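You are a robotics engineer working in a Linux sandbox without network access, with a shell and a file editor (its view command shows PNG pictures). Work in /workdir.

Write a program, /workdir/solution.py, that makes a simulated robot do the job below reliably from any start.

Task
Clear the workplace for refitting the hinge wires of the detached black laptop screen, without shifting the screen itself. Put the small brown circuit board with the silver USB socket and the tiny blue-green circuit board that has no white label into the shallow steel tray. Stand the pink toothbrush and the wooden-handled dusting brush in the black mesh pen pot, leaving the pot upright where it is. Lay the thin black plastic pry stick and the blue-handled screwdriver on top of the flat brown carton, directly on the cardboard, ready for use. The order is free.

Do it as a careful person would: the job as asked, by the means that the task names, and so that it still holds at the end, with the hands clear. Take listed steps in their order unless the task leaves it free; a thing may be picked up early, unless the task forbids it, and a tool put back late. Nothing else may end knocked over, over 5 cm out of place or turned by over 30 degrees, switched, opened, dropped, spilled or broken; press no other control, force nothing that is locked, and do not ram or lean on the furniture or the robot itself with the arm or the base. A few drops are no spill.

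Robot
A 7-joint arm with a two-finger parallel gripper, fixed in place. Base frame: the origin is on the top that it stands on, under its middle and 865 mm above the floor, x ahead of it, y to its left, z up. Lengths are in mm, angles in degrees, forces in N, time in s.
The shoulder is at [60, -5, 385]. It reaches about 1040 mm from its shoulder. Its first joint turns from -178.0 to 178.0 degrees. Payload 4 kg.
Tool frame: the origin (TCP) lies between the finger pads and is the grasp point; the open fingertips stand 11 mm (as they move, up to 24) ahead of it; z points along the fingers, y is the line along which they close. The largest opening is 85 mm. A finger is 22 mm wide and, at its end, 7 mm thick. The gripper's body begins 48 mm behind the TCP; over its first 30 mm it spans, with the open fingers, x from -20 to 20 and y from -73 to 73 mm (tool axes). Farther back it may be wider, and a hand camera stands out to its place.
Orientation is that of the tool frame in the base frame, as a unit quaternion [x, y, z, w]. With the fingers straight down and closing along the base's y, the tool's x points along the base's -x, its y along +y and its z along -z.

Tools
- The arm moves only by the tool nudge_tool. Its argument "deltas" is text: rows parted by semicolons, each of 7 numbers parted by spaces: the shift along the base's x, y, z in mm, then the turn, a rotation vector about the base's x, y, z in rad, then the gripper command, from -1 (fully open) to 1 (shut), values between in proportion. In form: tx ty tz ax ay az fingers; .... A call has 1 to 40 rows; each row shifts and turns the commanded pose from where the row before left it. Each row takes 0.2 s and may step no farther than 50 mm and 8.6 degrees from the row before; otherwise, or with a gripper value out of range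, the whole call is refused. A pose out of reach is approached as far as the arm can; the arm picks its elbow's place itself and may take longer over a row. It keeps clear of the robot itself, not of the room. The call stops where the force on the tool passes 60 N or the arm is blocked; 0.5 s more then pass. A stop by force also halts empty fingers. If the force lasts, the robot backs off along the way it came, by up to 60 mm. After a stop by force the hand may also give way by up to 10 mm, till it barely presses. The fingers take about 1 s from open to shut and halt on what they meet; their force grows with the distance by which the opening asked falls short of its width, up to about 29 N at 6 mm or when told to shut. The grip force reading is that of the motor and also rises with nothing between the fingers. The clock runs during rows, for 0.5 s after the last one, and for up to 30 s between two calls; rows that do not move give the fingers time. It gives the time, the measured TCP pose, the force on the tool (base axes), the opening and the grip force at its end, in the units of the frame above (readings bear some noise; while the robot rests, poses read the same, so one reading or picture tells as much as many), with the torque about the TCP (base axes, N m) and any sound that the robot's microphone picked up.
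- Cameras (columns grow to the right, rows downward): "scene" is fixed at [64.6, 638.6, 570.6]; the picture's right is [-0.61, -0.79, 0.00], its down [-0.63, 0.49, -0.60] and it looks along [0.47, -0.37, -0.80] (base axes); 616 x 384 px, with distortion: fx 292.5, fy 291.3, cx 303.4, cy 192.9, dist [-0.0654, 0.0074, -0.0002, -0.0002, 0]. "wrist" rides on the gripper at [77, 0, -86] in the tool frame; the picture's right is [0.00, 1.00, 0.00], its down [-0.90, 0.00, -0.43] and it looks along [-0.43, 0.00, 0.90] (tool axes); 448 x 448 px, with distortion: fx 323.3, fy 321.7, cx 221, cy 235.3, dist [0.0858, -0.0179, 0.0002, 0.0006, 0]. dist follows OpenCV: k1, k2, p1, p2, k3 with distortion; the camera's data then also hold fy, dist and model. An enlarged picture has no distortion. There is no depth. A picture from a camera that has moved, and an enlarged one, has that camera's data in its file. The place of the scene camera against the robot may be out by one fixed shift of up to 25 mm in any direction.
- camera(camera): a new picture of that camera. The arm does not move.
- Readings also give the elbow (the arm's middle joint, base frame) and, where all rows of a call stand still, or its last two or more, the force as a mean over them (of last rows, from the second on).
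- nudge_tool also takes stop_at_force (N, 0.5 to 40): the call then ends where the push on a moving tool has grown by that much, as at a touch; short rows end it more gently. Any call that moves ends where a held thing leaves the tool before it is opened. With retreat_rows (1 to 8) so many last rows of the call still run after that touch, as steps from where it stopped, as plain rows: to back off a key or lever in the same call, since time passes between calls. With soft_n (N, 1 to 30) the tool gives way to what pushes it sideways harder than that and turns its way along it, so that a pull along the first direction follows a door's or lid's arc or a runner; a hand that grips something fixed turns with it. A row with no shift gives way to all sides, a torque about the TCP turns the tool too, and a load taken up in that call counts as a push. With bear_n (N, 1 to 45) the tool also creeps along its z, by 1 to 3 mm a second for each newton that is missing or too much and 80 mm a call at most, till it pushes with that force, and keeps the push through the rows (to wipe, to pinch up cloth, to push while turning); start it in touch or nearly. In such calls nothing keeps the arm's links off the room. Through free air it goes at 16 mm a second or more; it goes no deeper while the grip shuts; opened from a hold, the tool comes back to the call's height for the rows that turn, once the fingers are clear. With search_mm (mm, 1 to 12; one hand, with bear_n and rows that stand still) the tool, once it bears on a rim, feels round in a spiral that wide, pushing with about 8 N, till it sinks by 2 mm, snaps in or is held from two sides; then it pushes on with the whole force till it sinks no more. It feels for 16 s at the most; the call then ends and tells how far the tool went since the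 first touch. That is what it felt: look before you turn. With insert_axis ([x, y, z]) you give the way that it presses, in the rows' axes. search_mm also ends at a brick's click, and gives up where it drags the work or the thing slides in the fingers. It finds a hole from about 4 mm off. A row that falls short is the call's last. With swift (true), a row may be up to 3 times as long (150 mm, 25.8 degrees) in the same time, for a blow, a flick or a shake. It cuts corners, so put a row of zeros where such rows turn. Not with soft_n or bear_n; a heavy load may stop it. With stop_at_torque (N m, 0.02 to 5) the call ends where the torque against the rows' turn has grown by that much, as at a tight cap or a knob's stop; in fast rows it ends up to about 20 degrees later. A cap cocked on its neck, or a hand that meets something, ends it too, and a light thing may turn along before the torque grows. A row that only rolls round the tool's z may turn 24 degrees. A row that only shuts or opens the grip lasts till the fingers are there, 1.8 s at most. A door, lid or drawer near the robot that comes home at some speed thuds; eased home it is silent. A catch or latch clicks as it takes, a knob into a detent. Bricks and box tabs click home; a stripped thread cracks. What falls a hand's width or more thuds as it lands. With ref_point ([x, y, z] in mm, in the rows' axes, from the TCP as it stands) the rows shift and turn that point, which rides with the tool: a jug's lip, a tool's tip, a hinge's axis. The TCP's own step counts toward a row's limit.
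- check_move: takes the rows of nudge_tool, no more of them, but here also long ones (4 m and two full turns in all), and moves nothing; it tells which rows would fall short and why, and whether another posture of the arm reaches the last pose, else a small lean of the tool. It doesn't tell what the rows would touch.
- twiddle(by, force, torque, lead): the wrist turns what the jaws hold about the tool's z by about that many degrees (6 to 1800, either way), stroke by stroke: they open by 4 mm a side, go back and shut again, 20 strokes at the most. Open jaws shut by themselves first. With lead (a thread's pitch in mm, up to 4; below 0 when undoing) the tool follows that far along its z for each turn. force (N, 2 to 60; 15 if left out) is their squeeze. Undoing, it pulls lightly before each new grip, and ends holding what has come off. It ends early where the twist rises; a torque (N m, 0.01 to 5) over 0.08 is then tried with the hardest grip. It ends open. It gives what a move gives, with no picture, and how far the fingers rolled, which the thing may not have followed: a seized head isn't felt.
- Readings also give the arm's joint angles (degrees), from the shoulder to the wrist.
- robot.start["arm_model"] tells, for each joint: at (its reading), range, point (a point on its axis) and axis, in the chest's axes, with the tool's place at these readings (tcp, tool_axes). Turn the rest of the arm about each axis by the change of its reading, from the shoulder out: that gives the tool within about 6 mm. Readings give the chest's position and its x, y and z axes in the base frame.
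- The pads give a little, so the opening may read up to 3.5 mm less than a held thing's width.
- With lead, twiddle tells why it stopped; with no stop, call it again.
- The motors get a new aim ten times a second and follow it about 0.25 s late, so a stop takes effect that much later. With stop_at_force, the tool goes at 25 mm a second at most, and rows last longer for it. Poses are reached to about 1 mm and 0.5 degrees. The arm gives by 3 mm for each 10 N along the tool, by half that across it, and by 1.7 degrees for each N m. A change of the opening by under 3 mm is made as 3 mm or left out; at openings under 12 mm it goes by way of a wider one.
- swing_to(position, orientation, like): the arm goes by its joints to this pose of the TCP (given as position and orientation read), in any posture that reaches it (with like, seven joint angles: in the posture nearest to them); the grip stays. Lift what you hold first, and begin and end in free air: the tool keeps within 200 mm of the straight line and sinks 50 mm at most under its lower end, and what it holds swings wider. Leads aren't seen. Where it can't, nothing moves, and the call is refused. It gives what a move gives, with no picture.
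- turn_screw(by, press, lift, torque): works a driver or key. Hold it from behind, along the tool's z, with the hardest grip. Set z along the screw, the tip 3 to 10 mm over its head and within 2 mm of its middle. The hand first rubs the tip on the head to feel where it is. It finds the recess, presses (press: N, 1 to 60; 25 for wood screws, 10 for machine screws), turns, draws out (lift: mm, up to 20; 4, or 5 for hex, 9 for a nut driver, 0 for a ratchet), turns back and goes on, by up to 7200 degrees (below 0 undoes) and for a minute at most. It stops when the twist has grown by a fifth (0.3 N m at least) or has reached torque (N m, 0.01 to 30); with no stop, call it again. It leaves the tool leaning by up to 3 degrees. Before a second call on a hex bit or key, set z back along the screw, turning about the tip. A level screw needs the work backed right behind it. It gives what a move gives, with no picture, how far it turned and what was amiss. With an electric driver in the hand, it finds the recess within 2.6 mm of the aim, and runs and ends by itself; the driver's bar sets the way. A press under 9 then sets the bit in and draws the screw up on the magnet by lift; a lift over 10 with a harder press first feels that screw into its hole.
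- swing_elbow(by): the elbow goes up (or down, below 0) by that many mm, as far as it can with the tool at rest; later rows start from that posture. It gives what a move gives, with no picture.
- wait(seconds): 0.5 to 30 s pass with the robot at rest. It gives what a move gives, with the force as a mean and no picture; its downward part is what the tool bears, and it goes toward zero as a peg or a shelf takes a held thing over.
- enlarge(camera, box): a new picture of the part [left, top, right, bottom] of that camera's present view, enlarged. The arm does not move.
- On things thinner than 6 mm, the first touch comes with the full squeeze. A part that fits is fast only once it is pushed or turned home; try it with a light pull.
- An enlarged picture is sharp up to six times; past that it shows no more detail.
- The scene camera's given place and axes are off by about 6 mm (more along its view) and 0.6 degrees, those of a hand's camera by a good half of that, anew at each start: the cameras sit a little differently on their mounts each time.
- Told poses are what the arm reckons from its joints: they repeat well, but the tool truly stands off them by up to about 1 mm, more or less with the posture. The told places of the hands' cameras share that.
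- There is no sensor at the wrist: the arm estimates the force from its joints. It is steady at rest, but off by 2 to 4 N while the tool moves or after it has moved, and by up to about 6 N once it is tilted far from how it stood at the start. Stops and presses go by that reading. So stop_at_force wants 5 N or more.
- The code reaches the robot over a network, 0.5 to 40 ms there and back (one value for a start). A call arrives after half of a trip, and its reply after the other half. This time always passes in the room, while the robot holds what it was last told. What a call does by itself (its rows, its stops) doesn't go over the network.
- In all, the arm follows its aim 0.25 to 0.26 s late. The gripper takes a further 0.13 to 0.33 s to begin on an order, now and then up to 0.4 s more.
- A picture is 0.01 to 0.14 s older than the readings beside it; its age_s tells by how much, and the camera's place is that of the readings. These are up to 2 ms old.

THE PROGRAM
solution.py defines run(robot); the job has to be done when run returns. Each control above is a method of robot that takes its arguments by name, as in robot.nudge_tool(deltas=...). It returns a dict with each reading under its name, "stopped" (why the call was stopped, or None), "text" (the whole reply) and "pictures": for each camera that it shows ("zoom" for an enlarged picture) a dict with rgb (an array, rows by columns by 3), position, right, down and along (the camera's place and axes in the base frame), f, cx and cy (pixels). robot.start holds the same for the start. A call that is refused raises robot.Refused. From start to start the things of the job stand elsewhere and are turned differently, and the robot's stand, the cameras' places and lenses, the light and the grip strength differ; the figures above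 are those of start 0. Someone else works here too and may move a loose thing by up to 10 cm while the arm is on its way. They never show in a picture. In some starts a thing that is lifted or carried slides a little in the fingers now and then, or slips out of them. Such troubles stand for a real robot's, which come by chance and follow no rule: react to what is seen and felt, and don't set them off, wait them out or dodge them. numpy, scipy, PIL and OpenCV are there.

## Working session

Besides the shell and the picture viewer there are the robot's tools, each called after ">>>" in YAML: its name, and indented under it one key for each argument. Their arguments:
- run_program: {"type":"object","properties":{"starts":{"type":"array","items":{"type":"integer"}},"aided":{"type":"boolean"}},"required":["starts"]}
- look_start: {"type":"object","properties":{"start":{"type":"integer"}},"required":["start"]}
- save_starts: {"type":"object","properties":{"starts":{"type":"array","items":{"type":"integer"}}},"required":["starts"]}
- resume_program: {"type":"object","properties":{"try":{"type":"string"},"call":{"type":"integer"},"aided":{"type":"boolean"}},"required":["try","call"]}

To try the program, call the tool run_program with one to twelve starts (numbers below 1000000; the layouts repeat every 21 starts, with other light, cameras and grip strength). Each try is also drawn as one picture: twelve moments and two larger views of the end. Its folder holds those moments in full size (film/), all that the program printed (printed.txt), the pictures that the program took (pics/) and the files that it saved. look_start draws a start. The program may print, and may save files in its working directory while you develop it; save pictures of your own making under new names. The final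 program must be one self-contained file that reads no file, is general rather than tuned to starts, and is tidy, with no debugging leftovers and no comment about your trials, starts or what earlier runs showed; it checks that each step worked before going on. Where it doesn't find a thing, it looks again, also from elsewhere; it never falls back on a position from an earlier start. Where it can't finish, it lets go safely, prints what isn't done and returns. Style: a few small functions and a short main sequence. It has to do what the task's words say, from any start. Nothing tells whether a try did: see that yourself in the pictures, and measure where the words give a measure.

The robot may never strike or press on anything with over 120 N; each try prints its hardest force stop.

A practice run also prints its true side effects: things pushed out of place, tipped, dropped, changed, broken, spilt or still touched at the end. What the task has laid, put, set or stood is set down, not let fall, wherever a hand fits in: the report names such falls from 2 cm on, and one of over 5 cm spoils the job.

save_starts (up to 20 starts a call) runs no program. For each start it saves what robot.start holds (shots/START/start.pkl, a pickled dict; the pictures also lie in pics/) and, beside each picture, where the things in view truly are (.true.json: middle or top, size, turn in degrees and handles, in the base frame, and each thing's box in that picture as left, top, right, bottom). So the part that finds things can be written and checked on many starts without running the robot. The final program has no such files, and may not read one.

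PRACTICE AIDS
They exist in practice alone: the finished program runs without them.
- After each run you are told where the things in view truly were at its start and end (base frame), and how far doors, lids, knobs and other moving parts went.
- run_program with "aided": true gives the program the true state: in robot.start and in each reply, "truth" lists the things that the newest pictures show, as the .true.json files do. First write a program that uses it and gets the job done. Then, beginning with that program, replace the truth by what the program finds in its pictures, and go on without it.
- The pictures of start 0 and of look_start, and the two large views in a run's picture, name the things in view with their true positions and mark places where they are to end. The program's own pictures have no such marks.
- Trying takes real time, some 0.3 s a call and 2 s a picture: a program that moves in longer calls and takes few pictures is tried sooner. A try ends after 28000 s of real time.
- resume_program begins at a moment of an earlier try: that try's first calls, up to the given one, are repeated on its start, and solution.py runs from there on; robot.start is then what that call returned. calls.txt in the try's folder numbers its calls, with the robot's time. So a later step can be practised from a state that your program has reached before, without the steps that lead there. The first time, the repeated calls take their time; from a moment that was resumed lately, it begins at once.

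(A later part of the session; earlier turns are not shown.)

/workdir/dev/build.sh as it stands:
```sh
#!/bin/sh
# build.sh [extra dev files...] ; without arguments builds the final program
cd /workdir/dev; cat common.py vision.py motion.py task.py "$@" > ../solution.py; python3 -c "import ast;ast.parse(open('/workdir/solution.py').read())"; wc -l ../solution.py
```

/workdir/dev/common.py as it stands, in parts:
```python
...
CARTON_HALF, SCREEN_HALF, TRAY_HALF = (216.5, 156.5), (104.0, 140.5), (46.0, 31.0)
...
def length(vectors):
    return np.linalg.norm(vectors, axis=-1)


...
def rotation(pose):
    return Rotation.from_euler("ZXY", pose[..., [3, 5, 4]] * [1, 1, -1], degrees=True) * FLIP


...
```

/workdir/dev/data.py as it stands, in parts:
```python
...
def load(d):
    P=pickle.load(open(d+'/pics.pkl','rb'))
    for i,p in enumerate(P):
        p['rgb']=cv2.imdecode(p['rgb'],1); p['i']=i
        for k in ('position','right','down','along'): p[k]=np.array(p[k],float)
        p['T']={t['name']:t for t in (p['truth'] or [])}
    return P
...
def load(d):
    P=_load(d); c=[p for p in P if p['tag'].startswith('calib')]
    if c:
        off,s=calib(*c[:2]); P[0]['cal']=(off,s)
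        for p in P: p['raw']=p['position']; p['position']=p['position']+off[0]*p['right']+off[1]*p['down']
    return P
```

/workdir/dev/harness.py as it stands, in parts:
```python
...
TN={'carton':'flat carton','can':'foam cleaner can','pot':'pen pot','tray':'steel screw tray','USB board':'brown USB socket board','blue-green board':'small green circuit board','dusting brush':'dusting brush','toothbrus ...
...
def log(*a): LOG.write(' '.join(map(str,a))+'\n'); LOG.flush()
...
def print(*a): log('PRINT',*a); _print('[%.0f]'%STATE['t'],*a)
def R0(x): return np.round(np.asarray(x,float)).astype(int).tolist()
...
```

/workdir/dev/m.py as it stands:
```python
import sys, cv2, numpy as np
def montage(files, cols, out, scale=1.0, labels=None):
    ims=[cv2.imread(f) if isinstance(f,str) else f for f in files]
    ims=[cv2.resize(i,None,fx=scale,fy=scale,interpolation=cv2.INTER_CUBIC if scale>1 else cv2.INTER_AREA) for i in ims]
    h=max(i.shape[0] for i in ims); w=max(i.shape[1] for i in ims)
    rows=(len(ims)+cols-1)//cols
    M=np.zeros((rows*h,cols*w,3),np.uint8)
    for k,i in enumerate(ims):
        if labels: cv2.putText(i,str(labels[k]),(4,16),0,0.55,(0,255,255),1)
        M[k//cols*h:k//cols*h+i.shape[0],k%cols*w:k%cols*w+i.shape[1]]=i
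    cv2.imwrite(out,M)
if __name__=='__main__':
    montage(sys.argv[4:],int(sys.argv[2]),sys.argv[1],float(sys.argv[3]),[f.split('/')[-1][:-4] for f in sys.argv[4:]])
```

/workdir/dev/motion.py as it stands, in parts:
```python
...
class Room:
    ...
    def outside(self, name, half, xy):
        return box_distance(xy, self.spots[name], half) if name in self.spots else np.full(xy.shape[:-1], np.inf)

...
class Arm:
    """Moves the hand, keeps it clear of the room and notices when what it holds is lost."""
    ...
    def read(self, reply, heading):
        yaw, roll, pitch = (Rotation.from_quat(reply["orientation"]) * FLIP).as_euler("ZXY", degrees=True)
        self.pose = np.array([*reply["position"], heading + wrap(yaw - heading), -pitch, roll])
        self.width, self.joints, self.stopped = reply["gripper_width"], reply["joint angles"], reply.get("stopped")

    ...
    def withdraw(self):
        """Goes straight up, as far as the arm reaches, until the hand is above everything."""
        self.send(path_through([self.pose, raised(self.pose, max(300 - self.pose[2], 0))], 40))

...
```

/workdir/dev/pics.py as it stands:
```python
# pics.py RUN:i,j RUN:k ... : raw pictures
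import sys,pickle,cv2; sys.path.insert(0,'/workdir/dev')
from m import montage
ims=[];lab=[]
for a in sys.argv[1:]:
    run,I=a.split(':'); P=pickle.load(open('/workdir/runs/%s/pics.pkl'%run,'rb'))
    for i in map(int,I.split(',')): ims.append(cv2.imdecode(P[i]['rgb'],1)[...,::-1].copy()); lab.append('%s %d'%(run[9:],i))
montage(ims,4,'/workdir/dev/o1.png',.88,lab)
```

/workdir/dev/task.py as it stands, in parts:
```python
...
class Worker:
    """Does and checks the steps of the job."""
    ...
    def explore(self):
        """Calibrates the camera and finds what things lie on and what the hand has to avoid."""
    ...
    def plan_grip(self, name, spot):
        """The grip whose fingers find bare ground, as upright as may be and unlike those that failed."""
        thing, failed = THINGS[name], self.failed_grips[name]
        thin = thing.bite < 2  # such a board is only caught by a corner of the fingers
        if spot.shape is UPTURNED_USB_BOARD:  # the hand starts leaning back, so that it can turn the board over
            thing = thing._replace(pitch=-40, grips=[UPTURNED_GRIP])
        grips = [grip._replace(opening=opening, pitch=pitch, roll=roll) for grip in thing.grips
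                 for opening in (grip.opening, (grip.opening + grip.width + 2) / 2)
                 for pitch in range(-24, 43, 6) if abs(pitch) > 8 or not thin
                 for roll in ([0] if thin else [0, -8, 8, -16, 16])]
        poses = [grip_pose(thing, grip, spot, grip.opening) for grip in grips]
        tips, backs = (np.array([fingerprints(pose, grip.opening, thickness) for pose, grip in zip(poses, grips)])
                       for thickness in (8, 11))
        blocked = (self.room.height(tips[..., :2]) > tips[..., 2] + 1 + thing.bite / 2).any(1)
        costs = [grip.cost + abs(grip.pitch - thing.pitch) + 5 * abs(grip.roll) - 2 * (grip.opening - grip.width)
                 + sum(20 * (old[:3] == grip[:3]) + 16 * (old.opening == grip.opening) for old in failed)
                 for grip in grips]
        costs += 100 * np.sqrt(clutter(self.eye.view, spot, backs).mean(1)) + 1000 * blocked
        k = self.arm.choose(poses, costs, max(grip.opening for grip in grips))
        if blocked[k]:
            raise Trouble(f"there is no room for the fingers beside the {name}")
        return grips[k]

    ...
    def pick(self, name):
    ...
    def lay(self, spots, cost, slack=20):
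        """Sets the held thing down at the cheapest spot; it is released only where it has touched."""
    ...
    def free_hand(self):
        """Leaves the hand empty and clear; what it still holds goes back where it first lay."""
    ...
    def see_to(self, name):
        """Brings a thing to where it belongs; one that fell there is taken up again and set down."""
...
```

```bash
cd /workdir; python3 dev/pics.py 043_start104:48,65,66,67,68,69,71,74; awk '/slipped out/{f=1} f' runs/043_start104/log.txt | grep -v '^track' | cut -c1-150 | sed -n '1,100p' | grep -v "419\|420\|survey"
```

```text
! lay  Slipped('the pry stick slipped out')
PRINT pry stick: the pry stick slipped out
    282.8 [597, 6, -16, -38, 6, 0] w 12.0 0.1 q [9, 63, 11, 91, -16, 22, -28]  
    284.4 [591, 10, 68, -38, 6, 0] w 12.0 0.1 q [11, 53, 14, 94, -15, 29, -29]  
free_hand  
    286.3 [592, 10, 68, -38, 6, 0] w 84.8 0.0 q [11, 53, 14, 94, -15, 29, -29]  
    288.6 [504, -105, 299, -13, 25, 0] w 84.8 0.0 q [-9, 13, 5, 120, -6, 21, 6]  
    291.1 [565, 6, 97, 1, 25, 0] w 84.8 0.0 q [-1, 45, -2, 121, -6, -12, 8]  
search  pry stick n1 pic48 0.88@[611, 69] 0.88@[611, 69]
    294.2 [634, 54, 45, -32, 6, 0] w 84.8 0.0 q [19, 60, 21, 84, -25, 36, -21]  
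    295.4 [634, 54, 44, -32, 6, 0] w 84.8 0.0 q [15, 60, 14, 84, -15, 34, -29]  
    298.6 [629, 89, 45, 48, 5, 0] w 84.8 0.0 q [0, 60, -11, 83, 11, 34, 33]  
tri 0.84 vs 0.82 z -125 slope -1 pic50
gauge  pry stick flat 0.88 -> 0.88 z -125 slope 0 
find pry stick 0.88 
    302.1 [629, 89, 45, 47, 5, 0] w 0.0 24.9 q [0, 60, -11, 83, 11, 34, 33]  
    303.4 [608, 65, -27, 45, 0, 0] w 0.0 25.2 q [3, 67, -7, 82, 12, 32, 30]  
    309.2 [607, 65, -95, 45, 0, 0] w 0.0 22.5 q [4, 76, -6, 77, 12, 28, 29] stopped in row 26: the force on the tool cha 
feel True 9.6 above end
    312.7 [599, 107, -96, 45, 0, 0] w 0.0 21.7 q [9, 75, -5, 78, 11, 27, 25]  
    314.2 [596, 109, -31, 45, 0, 0] w 0.0 25.1 q [8, 67, -6, 82, 11, 31, 25]  
drag pry stick gap 24 shift [-12, 43] moved 
    316.2 [596, 109, -32, 45, 0, 0] w 85.3 0.1 q [8, 67, -6, 82, 11, 31, 25]  
    318.7 [578, 65, 44, 8, 25, 0] w 85.3 0.0 q [4, 54, -3, 117, -5, -16, 8]  
search  pry stick n1 pic51 0.71@[604, 99] 0.68@[602, 101]
    322.1 [628, 86, 43, -29, 6, 0] w 85.3 0.0 q [23, 60, 22, 84, -26, 36, -21]  
    323.3 [628, 86, 44, -29, 6, 0] w 85.3 0.1 q [19, 59, 14, 84, -16, 34, -28]  
    326.5 [622, 120, 45, 51, 5, 0] w 85.3 0.1 q [4, 60, -11, 83, 10, 34, 33]  
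tri 0.91 vs 0.90 z -126 slope -2 pic53
gauge  pry stick flat 0.71 -> 0.71 z -125 slope 0 
    331.6 [468, -271, 340, -33, 25, 0] w 85.3 0.1 q [-29, 13, 7, 111, -5, 31, 5]  
    333.8 [699, -257, 338, -21, 26, 0] w 85.3 0.0 q [-20, 38, 4, 71, -4, 46, 3]  
    336.0 [539, -91, 340, -10, 26, 0] w 85.3 0.0 q [-11, 13, 0, 111, 0, 30, 1]  
    338.1 [748, 9, 339, 1, 25, 0] w 85.3 0.0 q [-1, 38, -3, 71, 2, 46, 0]  
    340.3 [536, 101, 340, 13, 26, 0] w 85.3 0.0 q [6, 13, -7, 111, 4, 30, -3]  
    342.6 [688, 275, 339, 24, 25, 0] w 85.3 0.0 q [19, 38, -9, 71, 8, 47, -4]  
    344.8 [457, 278, 340, 35, 26, 0] w 85.3 0.0 q [23, 13, -14, 111, 8, 30, -6]  
    347.1 [530, 496, 340, 47, 26, 0] w 85.3 0.1 q [38, 38, -15, 72, 13, 46, -8]  
    349.3 [317, 410, 340, 58, 26, 0] w 85.3 0.0 q [40, 14, -22, 111, 11, 31, -10]  
    350.1 [317, 410, 340, 58, 26, 0] w 85.3 0.0 q [40, 14, -22, 111, 11, 31, -10]  
    352.4 [300, 639, 338, 70, 25, 0] w 85.3 0.2 q [58, 39, -21, 71, 19, 47, -12]  
    353.7 [300, 639, 338, 70, 25, 0] w 85.3 0.1 q [65, 37, -8, 72, 8, 46, -5]  
    355.8 [136, 477, 340, 81, 26, 0] w 85.3 0.1 q [68, 13, -15, 112, 8, 30, -7]  
search  pry stick n11 pic64 0.84@[605, 99] 0.82@[604, 100]
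    365.4 [574, 92, 42, 11, 25, 0] w 85.3 0.1 q [11, 54, 2, 117, 6, -16, -6]  
search  pry stick n1 pic65 0.91@[604, 99] 0.80@[605, 98]
    368.8 [629, 86, 44, -29, 6, 0] w 85.3 0.2 q [18, 59, 14, 84, -14, 34, -29]  
    372.0 [622, 119, 45, 51, 5, 0] w 85.3 0.2 q [3, 60, -12, 83, 12, 34, 32]  
tri 0.91 vs 0.90 z -126 slope -1 pic67
gauge  pry stick flat 0.91 -> 0.91 z -125 slope 0 
find pry stick 0.91 
plan_grip pry stick (18.0, 0.0, 0.0, 20.0, 0.0, 6.0, 4.5, 6.0, -16.0)
    375.3 [622, 119, 45, 51, 5, 0] w 20.0 0.2 q [3, 60, -12, 83, 12, 34, 32]  
    379.6 [618, 92, -62, -50, 6, -16] w 19.6 0.1 q [27, 81, 27, 59, -19, 56, -56]  
still_there pry stick True 
    380.6 [620, 94, -81, -49, 6, -16] w 19.6 0.0 q [27, 83, 27, 57, -19, 56, -56]  
still_there pry stick True 
    381.5 [618, 94, -83, -49, 6, -16] w 19.6 0.1 q [27, 83, 27, 58, -19, 55, -56]  
    383.6 [617, 94, -97, -49, 6, -16] w 19.6 0.1 q [27, 85, 26, 56, -19, 55, -57] stopped in row 8: the force on the tool chan 
feel True 8.1 above end
    384.4 [618, 95, -98, -49, 6, -16] w 20.0 0.1 q [27, 85, 26, 56, -19, 55, -57]  
    385.9 [620, 95, -97, -49, 6, -16] w 0.0 22.0 q [27, 85, 26, 55, -19, 56, -57]  
    387.4 [620, 96, -97, -49, 6, -16] w 20.0 0.1 q [27, 85, 26, 55, -19, 56, -57]  
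    388.9 [627, 111, -18, -49, 6, -16] w 20.0 0.0 q [28, 78, 27, 57, -17, 62, -57]  
! pick pry stick Trouble('the fingers missed the pry stick')
PRINT pry stick: the fingers missed the pry stick
    390.1 [627, 111, -18, -49, 6, -16] w 32.1 0.0 q [28, 78, 27, 57, -17, 62, -57]  
    391.8 [636, 128, 65, -49, 6, -16] w 32.1 0.2 q [29, 71, 28, 55, -16, 70, -58]  
free_hand  
    393.3 [636, 129, 65, -49, 6, -16] w 84.8 0.0 q [29, 71, 28, 55, -16, 70, -58]  
    394.9 [637, 128, 64, -49, 6, -16] w 84.8 0.1 q [21, 69, 6, 55, 6, 69, -69]  
    398.0 [504, -105, 299, -13, 26, 0] w 84.8 0.1 q [-28, 14, -18, 120, 12, 21, -11]  
    400.9 [571, 95, 42, 11, 25, 0] w 84.8 0.1 q [15, 54, 7, 118, 18, -18, -19]  
search  pry stick n1 pic71 0.87@[603, 97] 0.69@[597, 104]
    404.3 [627, 84, 45, -29, 6, 0] w 84.8 0.1 q [12, 59, 4, 84, 0, 33, -40]  
    407.4 [621, 118, 44, 51, 5, 0] w 84.8 0.1 q [-1, 61, -20, 84, 25, 35, 22]  
tri 0.90 vs 0.89 z -125 slope -1 pic73
gauge  pry stick flat 0.88 -> 0.88 z -125 slope 0 
find pry stick 0.88 
plan_grip pry stick (0.0, 0.0, 0.0, 14.0, 0.0, 6.0, 0.0, 6.0, -16.0)
    411.0 [620, 118, 44, 51, 5, 0] w 14.4 0.0 q [-1, 61, -20, 84, 25, 35, 22]  
    415.1 [608, 103, -62, -50, 6, -16] w 14.4 0.1 q [24, 79, 17, 61, -7, 53, -64]  
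still_there pry stick True 
    416.1 [610, 100, -82, -50, 6, -16] w 14.4 0.1 q [24, 81, 17, 59, -7, 54, -64]  
still_there pry stick True 
    417.0 [606, 105, -84, -50, 6, -16] w 14.4 0.1 q [25, 81, 17, 60, -7, 53, -64]  
    418.5 [606, 105, -91, -50, 6, -16] w 14.4 0.0 q [25, 82, 17, 59, -7, 53, -64] stopped in row 5: the force on the tool chan 
feel True 14.9 above end
feel True 14.8 above end
! pick pry stick Trouble('something is under the fingers beside the pry stick')
PRINT pry stick: something is under the fingers beside the pry stick
    421.0 [606, 105, -90, -50, 6, -16] w 26.0 0.1 q [24, 82, 17, 59, -7, 52, -64]  
    422.6 [614, 121, -10, -50, 6, -16] w 26.5 0.1 q [26, 74, 18, 61, -6, 59, -64]  
free_hand  
    424.1 [614, 122, -10, -50, 6, -16] w 84.8 0.0 q [26, 74, 18, 60, -6, 59, -64]  
    427.4 [570, 93, 43, 11, 26, 0] w 84.8 0.1 q [19, 54, 12, 118, 25, -20, -28]  
search  pry stick n1 pic76 0.90@[603, 97] 0.79@[603, 96]
    430.8 [626, 84, 44, -29, 5, 0] w 85.3 0.1 q [10, 59, 0, 84, 6, 33, -45]  
```

View /workdir/dev/o1.png

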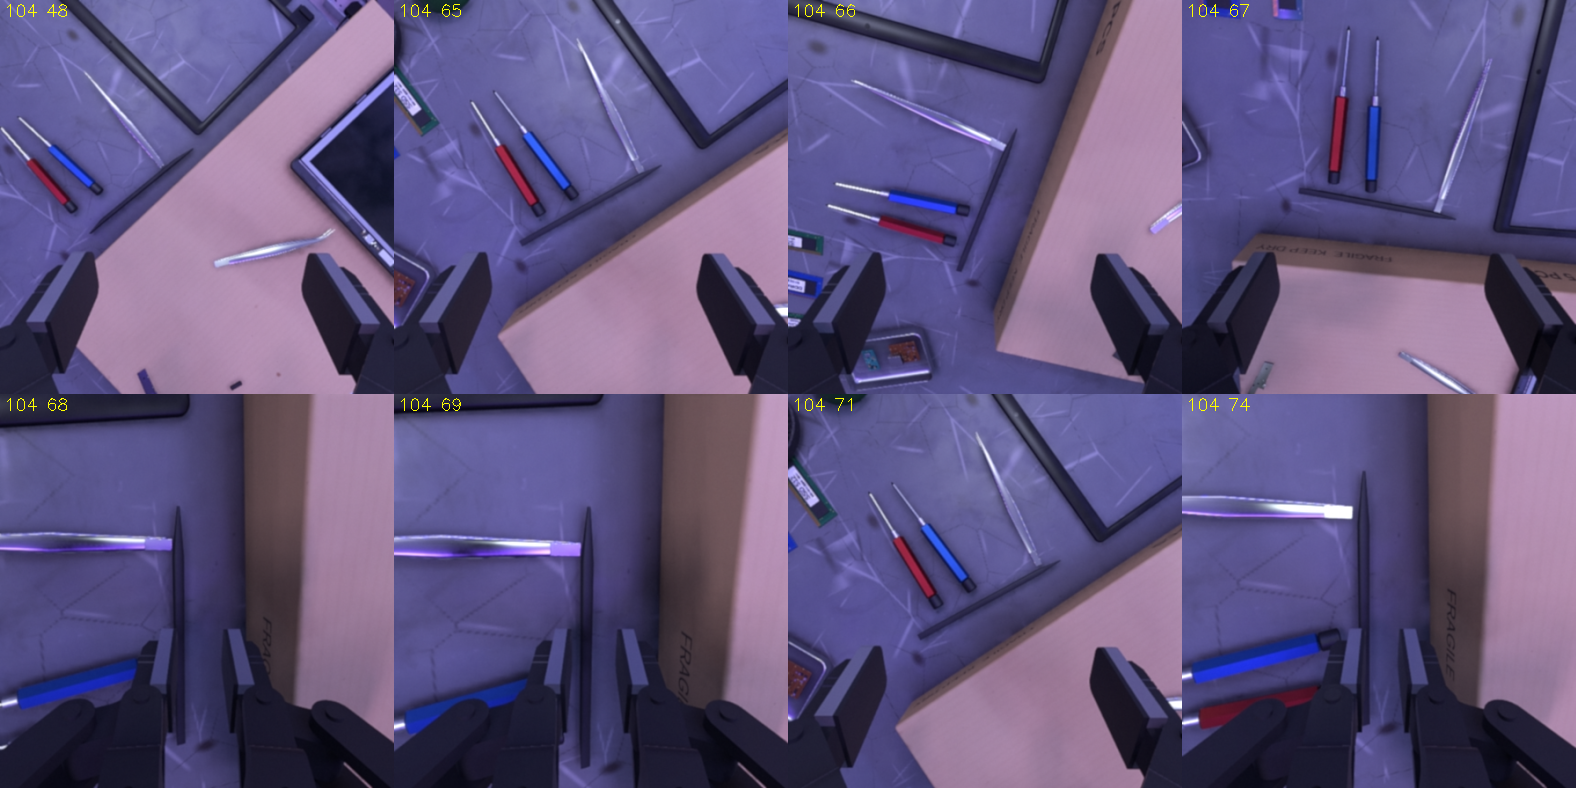

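```bash
cd /workdir; cat dev/drops2.py; python3 - <<'E'
p='dev/task.py'; s=open(p).read()
s=s.replace("for roll in ([0] if thin else [0, -8, 8, -16, 16])]","for roll in ([0] if thin else [0, -8, 8, -12, 12, -16, 16])]")
old="abs(grip.pitch - thing.pitch) + 5 * abs(grip.roll) - 2"
assert old in s; s=s.replace(old,"abs(grip.pitch - thing.pitch) + 0.6 * grip.roll ** 2 - 2")
open(p,'w').write(s)
E
awk 'length>120' dev/task.py dev/motion.py
```

```text
# drop things on the move, at a random row of the carry, about as real slips do
RNG=np.random.default_rng(); _send=Arm.send; COUNT=Counter()
CHANCE={'USB board':.6,'blue-green board':.7,'pry stick':.7,'screwdriver':.6,'toothbrush':.12,'dusting brush':.08}
def send(s,path,**o):
    if s.load and not o and len(path)>5 and length((path[-1]-path[0])[:3])>60 and RNG.random()<CHANCE[s.load.name]*.3**COUNT[s.load.name]:
        COUNT[s.load.name]+=1; k=int(RNG.integers(0,len(path)-2)); path=path[:k+4]; T=rotation(path); rows=np.c_[np.diff(path[:,:3],axis=0),(T[1:]*T[:-1].inv()).as_rotvec()]
        cmd=[s.command if i<k else 1-(s.width+6)/42.7 for i in range(len(rows))]
        r=s.robot.nudge_tool(deltas=';'.join(' '.join('%.4f'%v for v in (*a,c)) for a,c in zip(rows,cmd))); s.read(r,path[-1,3]); s.robot.wait(seconds=.5); log('DROP',s.load.name,R0(s.pose))
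        return _send(s,np.array([s.pose,s.pose]))
    _send(s,path,**o)
Arm.send=send
_see=Worker.see_to
def see_to(s,name):
    if STATE['t']>1600: raise Trouble('dev time out')
    _see(s,name)
Worker.see_to=see_to
```

```bash
cd /workdir; cat > dev/drops3.py <<'E'

# drop the two tools as they cross the carton's edge; several rounds
RNG=np.random.default_rng(); _send=Arm.send; ARMED={'on':False}
def send(s,path,**o):
    if ARMED['on'] and s.load and not o and len(path)>5 and length((path[-1]-path[0])[:3])>60:
        gap=s.room.outside('carton',CARTON_HALF,path[:,:2]); k=int(np.argmin(abs(gap-RNG.uniform(0,70)))); k=max(0,min(k-2,len(path)-4))
        ARMED['on']=False; path=path[:k+4]; T=rotation(path); rows=np.c_[np.diff(path[:,:3],axis=0),(T[1:]*T[:-1].inv()).as_rotvec()]
        cmd=[s.command if i<k else 1-(s.width+6)/42.7 for i in range(len(rows))]
        r=s.robot.nudge_tool(deltas=';'.join(' '.join('%.4f'%v for v in (*a,c)) for a,c in zip(rows,cmd))); s.read(r,path[-1,3]); s.robot.wait(seconds=.5); log('DROP',s.load.name,R0(s.pose))
        return _send(s,np.array([s.pose,s.pose]))
    _send(s,path,**o)
Arm.send=send
def _run(robot):
    w=Worker(robot); w.explore()
    for name in ('dusting brush','toothbrush'): w.see_to(name)
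    for rnd,name in enumerate(['pry stick']*3+['screwdriver']):
        ARMED['on']=True; t0=STATE['t']; w.see_to(name); t=TRUTH[TN[name]]; ok=t['centre'][2]>-70
        print('ROUND',name,ok,t['centre'],'%.0f s'%(STATE['t']-t0))
        if not ok: w.see_to(name); t=TRUTH[TN[name]]; ok=t['centre'][2]>-70; print('AGAIN',ok)
        if not ok: break
        ARMED['on']=False
        if rnd<2:
            try: w.pick(name); w.lay([w.homes[name]],lambda *_:0)
            except Trouble as e: print('reset',e); w.free_hand()
            w.eye.letdowns.clear(); w.failed_grips.clear(); w.room.last_held.pop(name,None)
    w.arm.withdraw()
E
dev/build.sh harness.py drops3.py
```

```text
1178 ../solution.py
```

>>> run_program:
  starts: [1,3,6,9,13,17,20]
  aided: true

```text
start 1: the program ran to its end; ended at 745 s after 515 calls; force stops 0; side effects: none; picture: runs/044_start1/film.png
truly, at the start (base frame, mm): brown USB socket board middle [648.0, 368.0, -61.0], turned -126.0 degrees; screw tray top [235.0, 594.0, -121.0], turned 153.0 degrees; small green circuit board middle [473.0, 469.0, -69.0], turned 25.0 degrees; steel screw tray middle [235.0, 594.0, -118.0], turned 153.0 degrees; pink toothbrush middle [430.0, 323.0, -63.0], turned 89.0 degrees; pen pot middle [313.0, 797.0, -75.0], turned 0.0 degrees; dusting brush middle [477.0, 262.0, -64.0], turned 82.0 degrees; plastic pry stick middle [439.0, 599.0, -123.0], turned 95.0 degrees; flat carton middle [508.0, 348.0, -98.0], turned 0.0 degrees; small cross screwdriver middle [396.0, 622.0, -119.0], turned 94.0 degrees; foam can cap middle [307.0, 276.0, 157.0], turned 84.0 degrees; foam cleaner can middle [307.0, 276.0, 40.0], turned 84.0 degrees; rubber bumper middle [378.0, 328.0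, -69.0], turned -13.0 degrees; steel bracket middle [307.0, 360.0, -69.0], turned 65.0 degrees; curved tweezers leg middle [491.0, 397.0, -66.0], turned to -0.0 degrees (shut 0.0, open 3.0); curved tweezers middle [492.0, 397.0, -69.0], turned -30.0 degrees
truly, at the end (base frame, mm): brown USB socket board middle [648.0, 368.0, -61.0], turned -126.0 degrees; screw tray top [235.0, 594.0, -121.0], turned 153.0 degrees; small green circuit board middle [473.0, 469.0, -69.0], turned 25.0 degrees; steel screw tray middle [235.0, 594.0, -118.0], turned 153.0 degrees; pink toothbrush middle [295.0, 818.0, -36.0], turned 73.0 degrees; pen pot middle [312.0, 796.0, -75.0], turned -1.0 degrees; dusting brush middle [319.0, 818.0, -36.0], turned 72.0 degrees; plastic pry stick middle [386.0, 400.0, -68.0], turned 60.0 degrees; flat carton middle [509.0, 349.0, -98.0], turned 0.0 degrees; small cross screwdriver middle [458.0, 303.0, -65.0], turned 0.0 degrees; foam can cap middle [307.0, 276.0, 157.0], turned 84.0 degrees; foam cleaner can middle [307.0, 276.0, 40.0], turned 84.0 degrees; curved tweezers leg middle [491.0, 397.0, -66.0], turned to -0.0 degrees (shut 0.0, open 3.0); curved tweezers middle [492.0, 397.0, -69.0], turned -30.0 degrees; rubber bumper middle [378.0, 328.0, -69.0], turned -13.0 degrees; steel bracket middle [307.0, 360.0, -69.0], turned 65.0 degrees
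truly, parts that move: curved tweezers leg turns from 0 (shut) to 3 (open) degrees: -0 at the start, -0 to -0 on the way, -0 at the end; straight tweezers leg turns from 0 (shut) to 3 (open) degrees: -0 at the start, -0 to -0 on the way, -0 at the end; near hinge arm turns from 0 (shut) to 120 (open) degrees: 0 at the start, 0 to 0 on the way, 0 at the end
[83] dusting brush: the dusting brush slipped out
[212] pry stick: the pry stick slipped out
[246] pry stick: the fingers missed the pry stick
[278] pry stick: the fingers missed the pry stick
[322] pry stick: the fingers missed the pry stick
[336] ROUND pry stick False [425.0, 572.0, -95.0] 154 s
[385] AGAIN True
[448] pry stick: the pry stick slipped out
[498] ROUND pry stick True [409.0, 403.0, -68.0] 82 s
[564] pry stick: the pry stick slipped out
[664] ROUND pry stick True [386.0, 400.0, -68.0] 134 s
[693] screwdriver: the screwdriver slipped out
[742] ROUND screwdriver True [458.0, 303.0, -65.0] 78 s

start 3: the program ran to its end; ended at 5885 s after 3780 calls; force stops 0; side effects: none; picture: runs/044_start3/film.png
truly, at the start (base frame, mm): brown USB socket board middle [660.0, -325.0, -61.0], turned -67.0 degrees; screw tray top [488.0, 249.0, -121.0], turned -80.0 degrees; small green circuit board middle [512.0, -7.0, -69.0], turned 170.0 degrees; steel screw tray middle [488.0, 249.0, -118.0], turned -80.0 degrees; pink toothbrush middle [532.0, -76.0, -63.0], turned 44.0 degrees; pen pot middle [785.0, 342.0, -75.0], turned -45.0 degrees; dusting brush middle [522.0, -152.0, -64.0], turned 37.0 degrees; plastic pry stick middle [745.0, 139.0, -123.0], turned 46.0 degrees; flat carton middle [606.0, -113.0, -98.0], turned -45.0 degrees; small cross screwdriver middle [617.0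, 193.0, -119.0], turned 78.0 degrees; screen panel middle [677.0, -245.0, -66.0], turned -45.0 degrees; foam can cap middle [412.0, -22.0, 157.0], turned 39.0 degrees; detached screen housing middle [677.0, -245.0, -66.0], turned -45.0 degrees; curved tweezers leg middle [628.0, -66.0, -66.0], turned to -0.0 degrees (shut 0.0, open 3.0); short curled black aerial wire middle [700.0, -360.0, -62.0]; foam cleaner can middle [412.0, -22.0, 40.0], turned 39.0 degrees
truly, at the end (base frame, mm): brown USB socket board middle [660.0, -325.0, -61.0], turned -67.0 degrees; screw tray top [488.0, 249.0, -121.0], turned -80.0 degrees; small green circuit board middle [512.0, -7.0, -69.0], turned 170.0 degrees; steel screw tray middle [488.0, 249.0, -118.0], turned -80.0 degrees; pink toothbrush middle [788.0, 371.0, -36.0], turned 23.0 degrees; pen pot middle [785.0, 342.0, -75.0], turned -45.0 degrees; dusting brush middle [804.0, 353.0, -36.0], turned 27.0 degrees; plastic pry stick middle [648.0, -1.0, -68.0], turned -45.0 degrees; flat carton middle [606.0, -113.0, -98.0], turned -45.0 degrees; small cross screwdriver middle [577.0, -49.0, -65.0], turned -75.0 degrees; foam can cap middle [412.0, -22.0, 157.0], turned 39.0 degrees; foam cleaner can middle [412.0, -22.0, 40.0], turned 39.0 degrees; curved tweezers leg middle [628.0, -66.0, -66.0], turned to -0.0 degrees (shut 0.0, open 3.0); curved tweezers middle [629.0, -67.0, -69.0], turned -75.0 degrees; rubber bumper middle [499.0, -35.0, -69.0], turned -58.0 degrees; steel bracket middle [471.0, 38.0, -69.0], turned 20.0 degrees
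truly, parts that move: curved tweezers leg turns from 0 (shut) to 3 (open) degrees: -0 at the start, -0 to -0 on the way, -0 at the end; straight tweezers leg turns from 0 (shut) to 3 (open) degrees: -0 at the start, -0 to -0 on the way, -0 at the end; far hinge arm turns from 0 (shut) to 120 (open) degrees: 0 at the start, 0 to 0 on the way, 0 at the end; far hinge outer screw turns from 0 (shut) to 720 (open) degrees: 0 at the start, 0 to 0 on the way, -0 at the end; far hinge inner screw turns from 0 (shut) to 720 (open) degrees: 0 at the start, 0 to 0 on the way, 0 at the end
[172] pry stick: the pry stick slipped out
[230] ROUND pry stick True [651.0, -3.0, -67.0] 88 s
[297] pry stick: the pry stick slipped out
[1098] pry stick: the pry stick did not stay where it was seen
[1907] pry stick: the pry stick did not stay where it was seen
[3116] pry stick: the pry stick did not stay where it was seen
[3307] ROUND pry stick False [731.0, 64.0, -119.0] 3041 s
[5675] AGAIN True
[5750] pry stick: the pry stick slipped out
[5801] ROUND pry stick True [648.0, -1.0, -68.0] 90 s
[5829] screwdriver: the screwdriver slipped out
[5881] ROUND screwdriver True [577.0, -49.0, -65.0] 80 s

start 6: the program ran to its end; ended at 544 s after 375 calls; force stops 0; side effects: none; picture: runs/044_start6/film.png
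truly, at the start (base frame, mm): brown USB socket board middle [673.0, -316.0, -61.0], turned -83.0 degrees; screw tray top [645.0, 258.0, -121.0], turned 20.0 degrees; steel screw tray middle [645.0, 258.0, -118.0], turned 20.0 degrees; pink toothbrush middle [567.0, -40.0, -63.0], turned 44.0 degrees; pen pot middle [820.0, 378.0, -75.0], turned -45.0 degrees; dusting brush middle [557.0, -116.0, -64.0], turned 37.0 degrees; plastic pry stick middle [780.0, 174.0, -123.0], turned 46.0 degrees; flat carton middle [641.0, -78.0, -98.0], turned -45.0 degrees; small cross screwdriver middle [755.0, 196.0, -119.0], turned 49.0 degrees; foam can cap middle [447.0, 13.0, 157.0], turned 39.0 degrees; foam cleaner can middle [447.0, 13.0, 40.0], turned 39.0 degrees; near hinge arm middle [691.0, -367.0, -61.0], turned to 0.0 degrees (shut 0.0, open 120.0); screen panel middle [712.0, -210.0, -66.0], turned -45.0 degrees; detached screen housing middle [712.0, -210.0, -66.0], turned -45.0 degrees; short curled black aerial wire middle [735.0, -325.0, -62.0]; rubber bumper middle [534.0, 0.0, -69.0], turned -58.0 degrees
truly, at the end (base frame, mm): brown USB socket board middle [673.0, -316.0, -61.0], turned -83.0 degrees; screw tray top [645.0, 258.0, -121.0], turned 20.0 degrees; small green circuit board middle [737.0, -6.0, -69.0], turned -38.0 degrees; steel screw tray middle [645.0, 258.0, -118.0], turned 20.0 degrees; pink toothbrush middle [826.0, 405.0, -35.0], turned 28.0 degrees; pen pot middle [820.0, 378.0, -75.0], turned -45.0 degrees; dusting brush middle [840.0, 386.0, -36.0], turned 27.0 degrees; plastic pry stick middle [581.0, 43.0, -68.0], turned 15.0 degrees; flat carton middle [641.0, -78.0, -98.0], turned -45.0 degrees; small cross screwdriver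 middle [570.0, -73.0, -65.0], turned -45.0 degrees; foam can cap middle [448.0, 14.0, 157.0], turned 39.0 degrees; foam cleaner can middle [448.0, 14.0, 40.0], turned 39.0 degrees; curved tweezers leg middle [663.0, -31.0, -66.0], turned to -0.0 degrees (shut 0.0, open 3.0); curved tweezers middle [664.0, -31.0, -69.0], turned -75.0 degrees; rubber bumper middle [534.0, 0.0, -69.0], turned -58.0 degrees; steel bracket middle [506.0, 73.0, -69.0], turned 20.0 degrees
truly, parts that move: near hinge arm turns from 0 (shut) to 120 (open) degrees: 0 at the start, 0 to 0 on the way, 0 at the end; curved tweezers leg turns from 0 (shut) to 3 (open) degrees: -0 at the start, -0 to -0 on the way, -0 at the end; straight tweezers leg turns from 0 (shut) to 3 (open) degrees: -0 at the start, -0 to -0 on the way, -0 at the end
[179] pry stick: the pry stick slipped out
[230] ROUND pry stick True [605.0, 45.0, -68.0] 82 s
[295] pry stick: the pry stick slipped out
[347] ROUND pry stick True [585.0, 45.0, -68.0] 85 s
[412] pry stick: the pry stick slipped out
[464] ROUND pry stick True [581.0, 43.0, -68.0] 86 s
[491] screwdriver: the screwdriver slipped out
[541] ROUND screwdriver True [570.0, -73.0, -65.0] 77 s

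start 9: the program ran to its end; ended at 583 s after 395 calls; force stops 0; side effects: none; picture: runs/044_start9/film.png
truly, at the start (base frame, mm): brown USB socket board middle [708.0, -216.0, -61.0], turned -32.0 degrees; screw tray top [650.0, 479.0, -121.0], turned 0.0 degrees; small green circuit board middle [639.0, 13.0, -69.0], turned 100.0 degrees; steel screw tray middle [650.0, 479.0, -118.0], turned 0.0 degrees; pink toothbrush middle [497.0, -40.0, -63.0], turned 44.0 degrees; pen pot middle [749.0, 377.0, -75.0], turned -45.0 degrees; dusting brush middle [487.0, -117.0, -64.0], turned 37.0 degrees; plastic pry stick middle [710.0, 174.0, -123.0], turned 46.0 degrees; flat carton middle [571.0, -78.0, -98.0], turned -45.0 degrees; small cross screwdriver middle [546.0, 232.0, -119.0], turned -20.0 degrees; foam can cap middle [377.0, 13.0, 157.0], turned 39.0 degrees; foam cleaner can middle [377.0, 13.0, 40.0], turned 39.0 degrees; curved tweezers leg middle [592.0, -31.0, -66.0], turned to -0.0 degrees (shut 0.0, open 3.0); screen panel middle [641.0, -210.0, -66.0], turned -45.0 degrees; detached screen housing middle [642.0, -210.0, -66.0], turned -45.0 degrees; curved tweezers middle [593.0, -32.0, -69.0], turned -75.0 degrees
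truly, at the end (base frame, mm): brown USB socket board middle [708.0, -216.0, -61.0], turned -32.0 degrees; screw tray top [650.0, 479.0, -121.0], turned 0.0 degrees; small green circuit board middle [639.0, 13.0, -69.0], turned 100.0 degrees; steel screw tray middle [650.0, 479.0, -118.0], turned 0.0 degrees; pink toothbrush middle [752.0, 405.0, -36.0], turned 30.0 degrees; pen pot middle [749.0, 378.0, -75.0], turned -45.0 degrees; dusting brush middle [769.0, 388.0, -36.0], turned 32.0 degrees; plastic pry stick middle [520.0, 46.0, -68.0], turned 15.0 degrees; flat carton middle [571.0, -78.0, -98.0], turned -45.0 degrees; small cross screwdriver middle [499.0, -73.0, -65.0], turned 135.0 degrees; foam can cap middle [377.0, 13.0, 157.0], turned 39.0 degrees; foam cleaner can middle [377.0, 13.0, 40.0], turned 39.0 degrees; curved tweezers leg middle [592.0, -31.0, -66.0], turned to -0.0 degrees (shut 0.0, open 3.0); curved tweezers middle [593.0, -32.0, -69.0], turned -75.0 degrees; rubber bumper middle [463.0, 0.0, -69.0], turned -58.0 degrees; steel bracket middle [436.0, 73.0, -69.0], turned 20.0 degrees
truly, parts that move: curved tweezers leg turns from 0 (shut) to 3 (open) degrees: -0 at the start, -0 to -0 on the way, -0 at the end; straight tweezers leg turns from 0 (shut) to 3 (open) degrees: -0 at the start, -0 to -0 on the way, -0 at the end
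[182] pry stick: the pry stick slipped out
[231] ROUND pry stick True [515.0, 45.0, -68.0] 89 s
[257] reset the pry stick slipped out
[294] pry stick: the pry stick slipped out
[346] ROUND pry stick True [499.0, -38.0, -67.0] 86 s
[419] pry stick: the pry stick slipped out
[469] ROUND pry stick True [520.0, 46.0, -68.0] 84 s
[495] screwdriver: the screwdriver slipped out
[580] ROUND screwdriver True [499.0, -73.0, -65.0] 111 s

start 13: the program ran to its end; ended at 572 s after 396 calls; force stops 0; side effects: none; picture: runs/044_start13/film.png
truly, at the start (base frame, mm): brown USB socket board middle [704.0, -166.0, -61.0], turned -125.0 degrees; screw tray top [605.0, 270.0, -121.0], turned -27.0 degrees; small green circuit board middle [621.0, 120.0, -69.0], turned -68.0 degrees; steel screw tray middle [605.0, 270.0, -118.0], turned -27.0 degrees; pink toothbrush middle [567.0, -40.0, -63.0], turned 44.0 degrees; pen pot middle [820.0, 378.0, -75.0], turned -45.0 degrees; dusting brush middle [557.0, -116.0, -64.0], turned 37.0 degrees; plastic pry stick middle [780.0, 174.0, -123.0], turned 46.0 degrees; flat carton middle [641.0, -78.0, -98.0], turned -45.0 degrees; small cross screwdriver middle [755.0, 196.0, -119.0], turned 49.0 degrees; foam can cap middle [447.0, 13.0, 157.0], turned 39.0 degrees; foam cleaner can middle [447.0, 13.0, 40.0], turned 39.0 degrees; steel bracket middle [507.0, 73.0, -69.0], turned 20.0 degrees
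truly, at the end (base frame, mm): brown USB socket board middle [704.0, -167.0, -61.0], turned -125.0 degrees; screw tray top [605.0, 270.0, -121.0], turned -27.0 degrees; small green circuit board middle [621.0, 120.0, -69.0], turned -68.0 degrees; steel screw tray middle [605.0, 270.0, -118.0], turned -27.0 degrees; pink toothbrush middle [823.0, 406.0, -35.0], turned 30.0 degrees; pen pot middle [820.0, 378.0, -75.0], turned -45.0 degrees; dusting brush middle [839.0, 389.0, -36.0], turned 30.0 degrees; plastic pry stick middle [587.0, 44.0, -68.0], turned 15.0 degrees; flat carton middle [641.0, -78.0, -98.0], turned -45.0 degrees; small cross screwdriver middle [570.0, -75.0, -65.0], turned -45.0 degrees; foam can cap middle [448.0, 14.0, 157.0], turned 39.0 degrees; foam cleaner can middle [448.0, 14.0, 40.0], turned 39.0 degrees; curved tweezers leg middle [663.0, -31.0, -66.0], turned to -0.0 degrees (shut 0.0, open 3.0); curved tweezers middle [664.0, -32.0, -69.0], turned -75.0 degrees; rubber bumper middle [534.0, 0.0, -69.0], turned -58.0 degrees; steel bracket middle [506.0, 73.0, -69.0], turned 20.0 degrees
truly, parts that move: curved tweezers leg turns from 0 (shut) to 3 (open) degrees: -0 at the start, -0 to -0 on the way, -0 at the end; straight tweezers leg turns from 0 (shut) to 3 (open) degrees: -0 at the start, -0 to -0 on the way, -0 at the end
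[80] dusting brush: the dusting brush slipped out
[210] pry stick: the pry stick slipped out
[263] ROUND pry stick True [586.0, 44.0, -68.0] 84 s
[287] reset the pry stick slipped out
[320] pry stick: the pry stick slipped out
[369] ROUND pry stick True [569.0, -74.0, -68.0] 80 s
[437] pry stick: the pry stick slipped out
[490] ROUND pry stick True [587.0, 44.0, -68.0] 86 s
[518] screwdriver: the screwdriver slipped out
[568] ROUND screwdriver True [570.0, -75.0, -65.0] 78 s

start 17: the program ran to its end; ended at 2050 s after 1344 calls; force stops 0; side effects: none; picture: runs/044_start17/film.png
truly, at the start (base frame, mm): brown USB socket board middle [704.0, -188.0, -61.0], turned 92.0 degrees; screw tray top [616.0, 285.0, -121.0], turned -63.0 degrees; small green circuit board middle [518.0, 146.0, -69.0], turned -58.0 degrees; steel screw tray middle [616.0, 285.0, -118.0], turned -63.0 degrees; pink toothbrush middle [497.0, -40.0, -63.0], turned 44.0 degrees; pen pot middle [749.0, 378.0, -75.0], turned -45.0 degrees; dusting brush middle [487.0, -116.0, -64.0], turned 37.0 degrees; plastic pry stick middle [710.0, 174.0, -123.0], turned 46.0 degrees; flat carton middle [571.0, -78.0, -98.0], turned -45.0 degrees; small cross screwdriver middle [684.0, 196.0, -119.0], turned 49.0 degrees; foam cleaner can middle [377.0, 13.0, 40.0], turned 39.0 degrees; wireless card middle [622.0, 382.0, -124.0], turned -39.0 degrees
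truly, at the end (base frame, mm): brown USB socket board middle [704.0, -188.0, -61.0], turned 92.0 degrees; screw tray top [616.0, 285.0, -121.0], turned -63.0 degrees; small green circuit board middle [518.0, 145.0, -69.0], turned -58.0 degrees; steel screw tray middle [616.0, 285.0, -118.0], turned -63.0 degrees; pink toothbrush middle [753.0, 405.0, -36.0], turned 29.0 degrees; pen pot middle [749.0, 378.0, -75.0], turned -45.0 degrees; dusting brush middle [769.0, 388.0, -36.0], turned 32.0 degrees; plastic pry stick middle [608.0, 41.0, -68.0], turned -45.0 degrees; flat carton middle [571.0, -78.0, -98.0], turned -45.0 degrees; small cross screwdriver middle [534.0, -4.0, -65.0], turned -75.0 degrees; foam can cap middle [377.0, 14.0, 157.0], turned 39.0 degrees; foam cleaner can middle [377.0, 14.0, 40.0], turned 39.0 degrees; curved tweezers leg middle [592.0, -31.0, -66.0], turned to -0.0 degrees (shut 0.0, open 3.0); curved tweezers middle [593.0, -32.0, -69.0], turned -75.0 degrees; rubber bumper middle [463.0, 0.0, -69.0], turned -58.0 degrees; steel bracket middle [436.0, 73.0, -69.0], turned 20.0 degrees
truly, parts that move: curved tweezers leg turns from 0 (shut) to 3 (open) degrees: -0 at the start, -0 to -0 on the way, -0 at the end; straight tweezers leg turns from 0 (shut) to 3 (open) degrees: -0 at the start, -0 to 2.7 on the way, -0 at the end; near hinge arm turns from 0 (shut) to 120 (open) degrees: 0 at the start, 0 to 0 on the way, 0 at the end; far hinge arm turns from 0 (shut) to 120 (open) degrees: 0 at the start, 0 to 0 on the way, 0 at the end; far hinge outer screw turns from 0 (shut) to 720 (open) degrees: 0 at the start, 0 to 0 on the way, 0 at the end; far hinge inner screw turns from 0 (shut) to 720 (open) degrees: 0 at the start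, 0 to 0 on the way, 0 at the end
[117] toothbrush: the toothbrush slipped out
[210] pry stick: the pry stick slipped out
[430] ROUND pry stick True [610.0, 38.0, -68.0] 261 s
[499] pry stick: the pry stick slipped out
[1288] pry stick: the pry stick did not stay where it was seen
[1704] ROUND pry stick True [614.0, 34.0, -68.0] 1237 s
[1773] pry stick: the pry stick slipped out
[1969] ROUND pry stick True [608.0, 41.0, -68.0] 230 s
[1996] screwdriver: the screwdriver slipped out
[2048] ROUND screwdriver True [534.0, -4.0, -65.0] 78 s

start 20: the program ran to its end; ended at 783 s after 522 calls; force stops 0; side effects: none; picture: runs/044_start20/film.png
truly, at the start (base frame, mm): brown USB socket board middle [646.0, -176.0, -61.0], turned -137.0 degrees; screw tray top [500.0, 285.0, -121.0], turned -109.0 degrees; small green circuit board middle [475.0, 47.0, -69.0], turned 75.0 degrees; steel screw tray middle [500.0, 285.0, -118.0], turned -109.0 degrees; pink toothbrush middle [403.0, -95.0, -63.0], turned -135.0 degrees; pen pot middle [714.0, 342.0, -75.0], turned -45.0 degrees; dusting brush middle [451.0, -152.0, -64.0], turned 37.0 degrees; plastic pry stick middle [674.0, 139.0, -123.0], turned 46.0 degrees; flat carton middle [535.0, -113.0, -98.0], turned -45.0 degrees; small cross screwdriver middle [649.0, 161.0, -119.0], turned 49.0 degrees; foam can cap middle [341.0, -22.0, 157.0], turned 39.0 degrees; foam cleaner can middle [341.0, -22.0, 40.0], turned 39.0 degrees; steel bracket middle [400.0, 38.0, -69.0], turned 20.0 degrees; rubber bumper middle [428.0, -35.0, -69.0], turned -58.0 degrees
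truly, at the end (base frame, mm): brown USB socket board middle [646.0, -176.0, -61.0], turned -137.0 degrees; screw tray top [500.0, 285.0, -121.0], turned -109.0 degrees; small green circuit board middle [475.0, 47.0, -69.0], turned 75.0 degrees; steel screw tray middle [500.0, 285.0, -118.0], turned -109.0 degrees; pink toothbrush middle [717.0, 369.0, -37.0], turned 28.0 degrees; pen pot middle [714.0, 343.0, -75.0], turned -45.0 degrees; dusting brush middle [734.0, 352.0, -36.0], turned 28.0 degrees; plastic pry stick middle [575.0, 2.0, -68.0], turned -44.0 degrees; flat carton middle [535.0, -113.0, -98.0], turned -45.0 degrees; small cross screwdriver middle [490.0, -66.0, -65.0], turned -75.0 degrees; foam can cap middle [341.0, -22.0, 157.0], turned 39.0 degrees; foam cleaner can middle [341.0, -22.0, 40.0], turned 39.0 degrees; curved tweezers leg middle [557.0, -66.0, -66.0], turned to -0.0 degrees (shut 0.0, open 3.0); curved tweezers middle [558.0, -67.0, -69.0], turned -75.0 degrees; rubber bumper middle [428.0, -35.0, -69.0], turned -58.0 degrees; steel bracket middle [400.0, 38.0, -69.0], turned 20.0 degrees
truly, parts that move: curved tweezers leg turns from 0 (shut) to 3 (open) degrees: -0 at the start, -0 to -0 on the way, -0 at the end; straight tweezers leg turns from 0 (shut) to 3 (open) degrees: -0 at the start, -0 to 2.8 on the way, -0 at the end; near hinge arm turns from 0 (shut) to 120 (open) degrees: 0 at the start, 0 to 0 on the way, 0 at the end; far hinge arm turns from 0 (shut) to 120 (open) degrees: 0 at the start, 0 to 0 on the way, 0 at the end; far hinge outer screw turns from 0 (shut) to 720 (open) degrees: -0 at the start, -0 to -0 on the way, -0 at the end; far hinge inner screw turns from 0 (shut) to 720 (open) degrees: -0 at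 the start, -0 to -0 on the way, -0 at the end
[217] pry stick: the pry stick slipped out
[316] ROUND pry stick True [575.0, 2.0, -68.0] 128 s
[383] pry stick: the pry stick slipped out
[433] ROUND pry stick True [578.0, -1.0, -68.0] 83 s
[503] pry stick: the pry stick slipped out
[703] ROUND pry stick True [575.0, 2.0, -68.0] 234 s
[729] screwdriver: the screwdriver slipped out
[780] ROUND screwdriver True [490.0, -66.0, -65.0] 76 s
```

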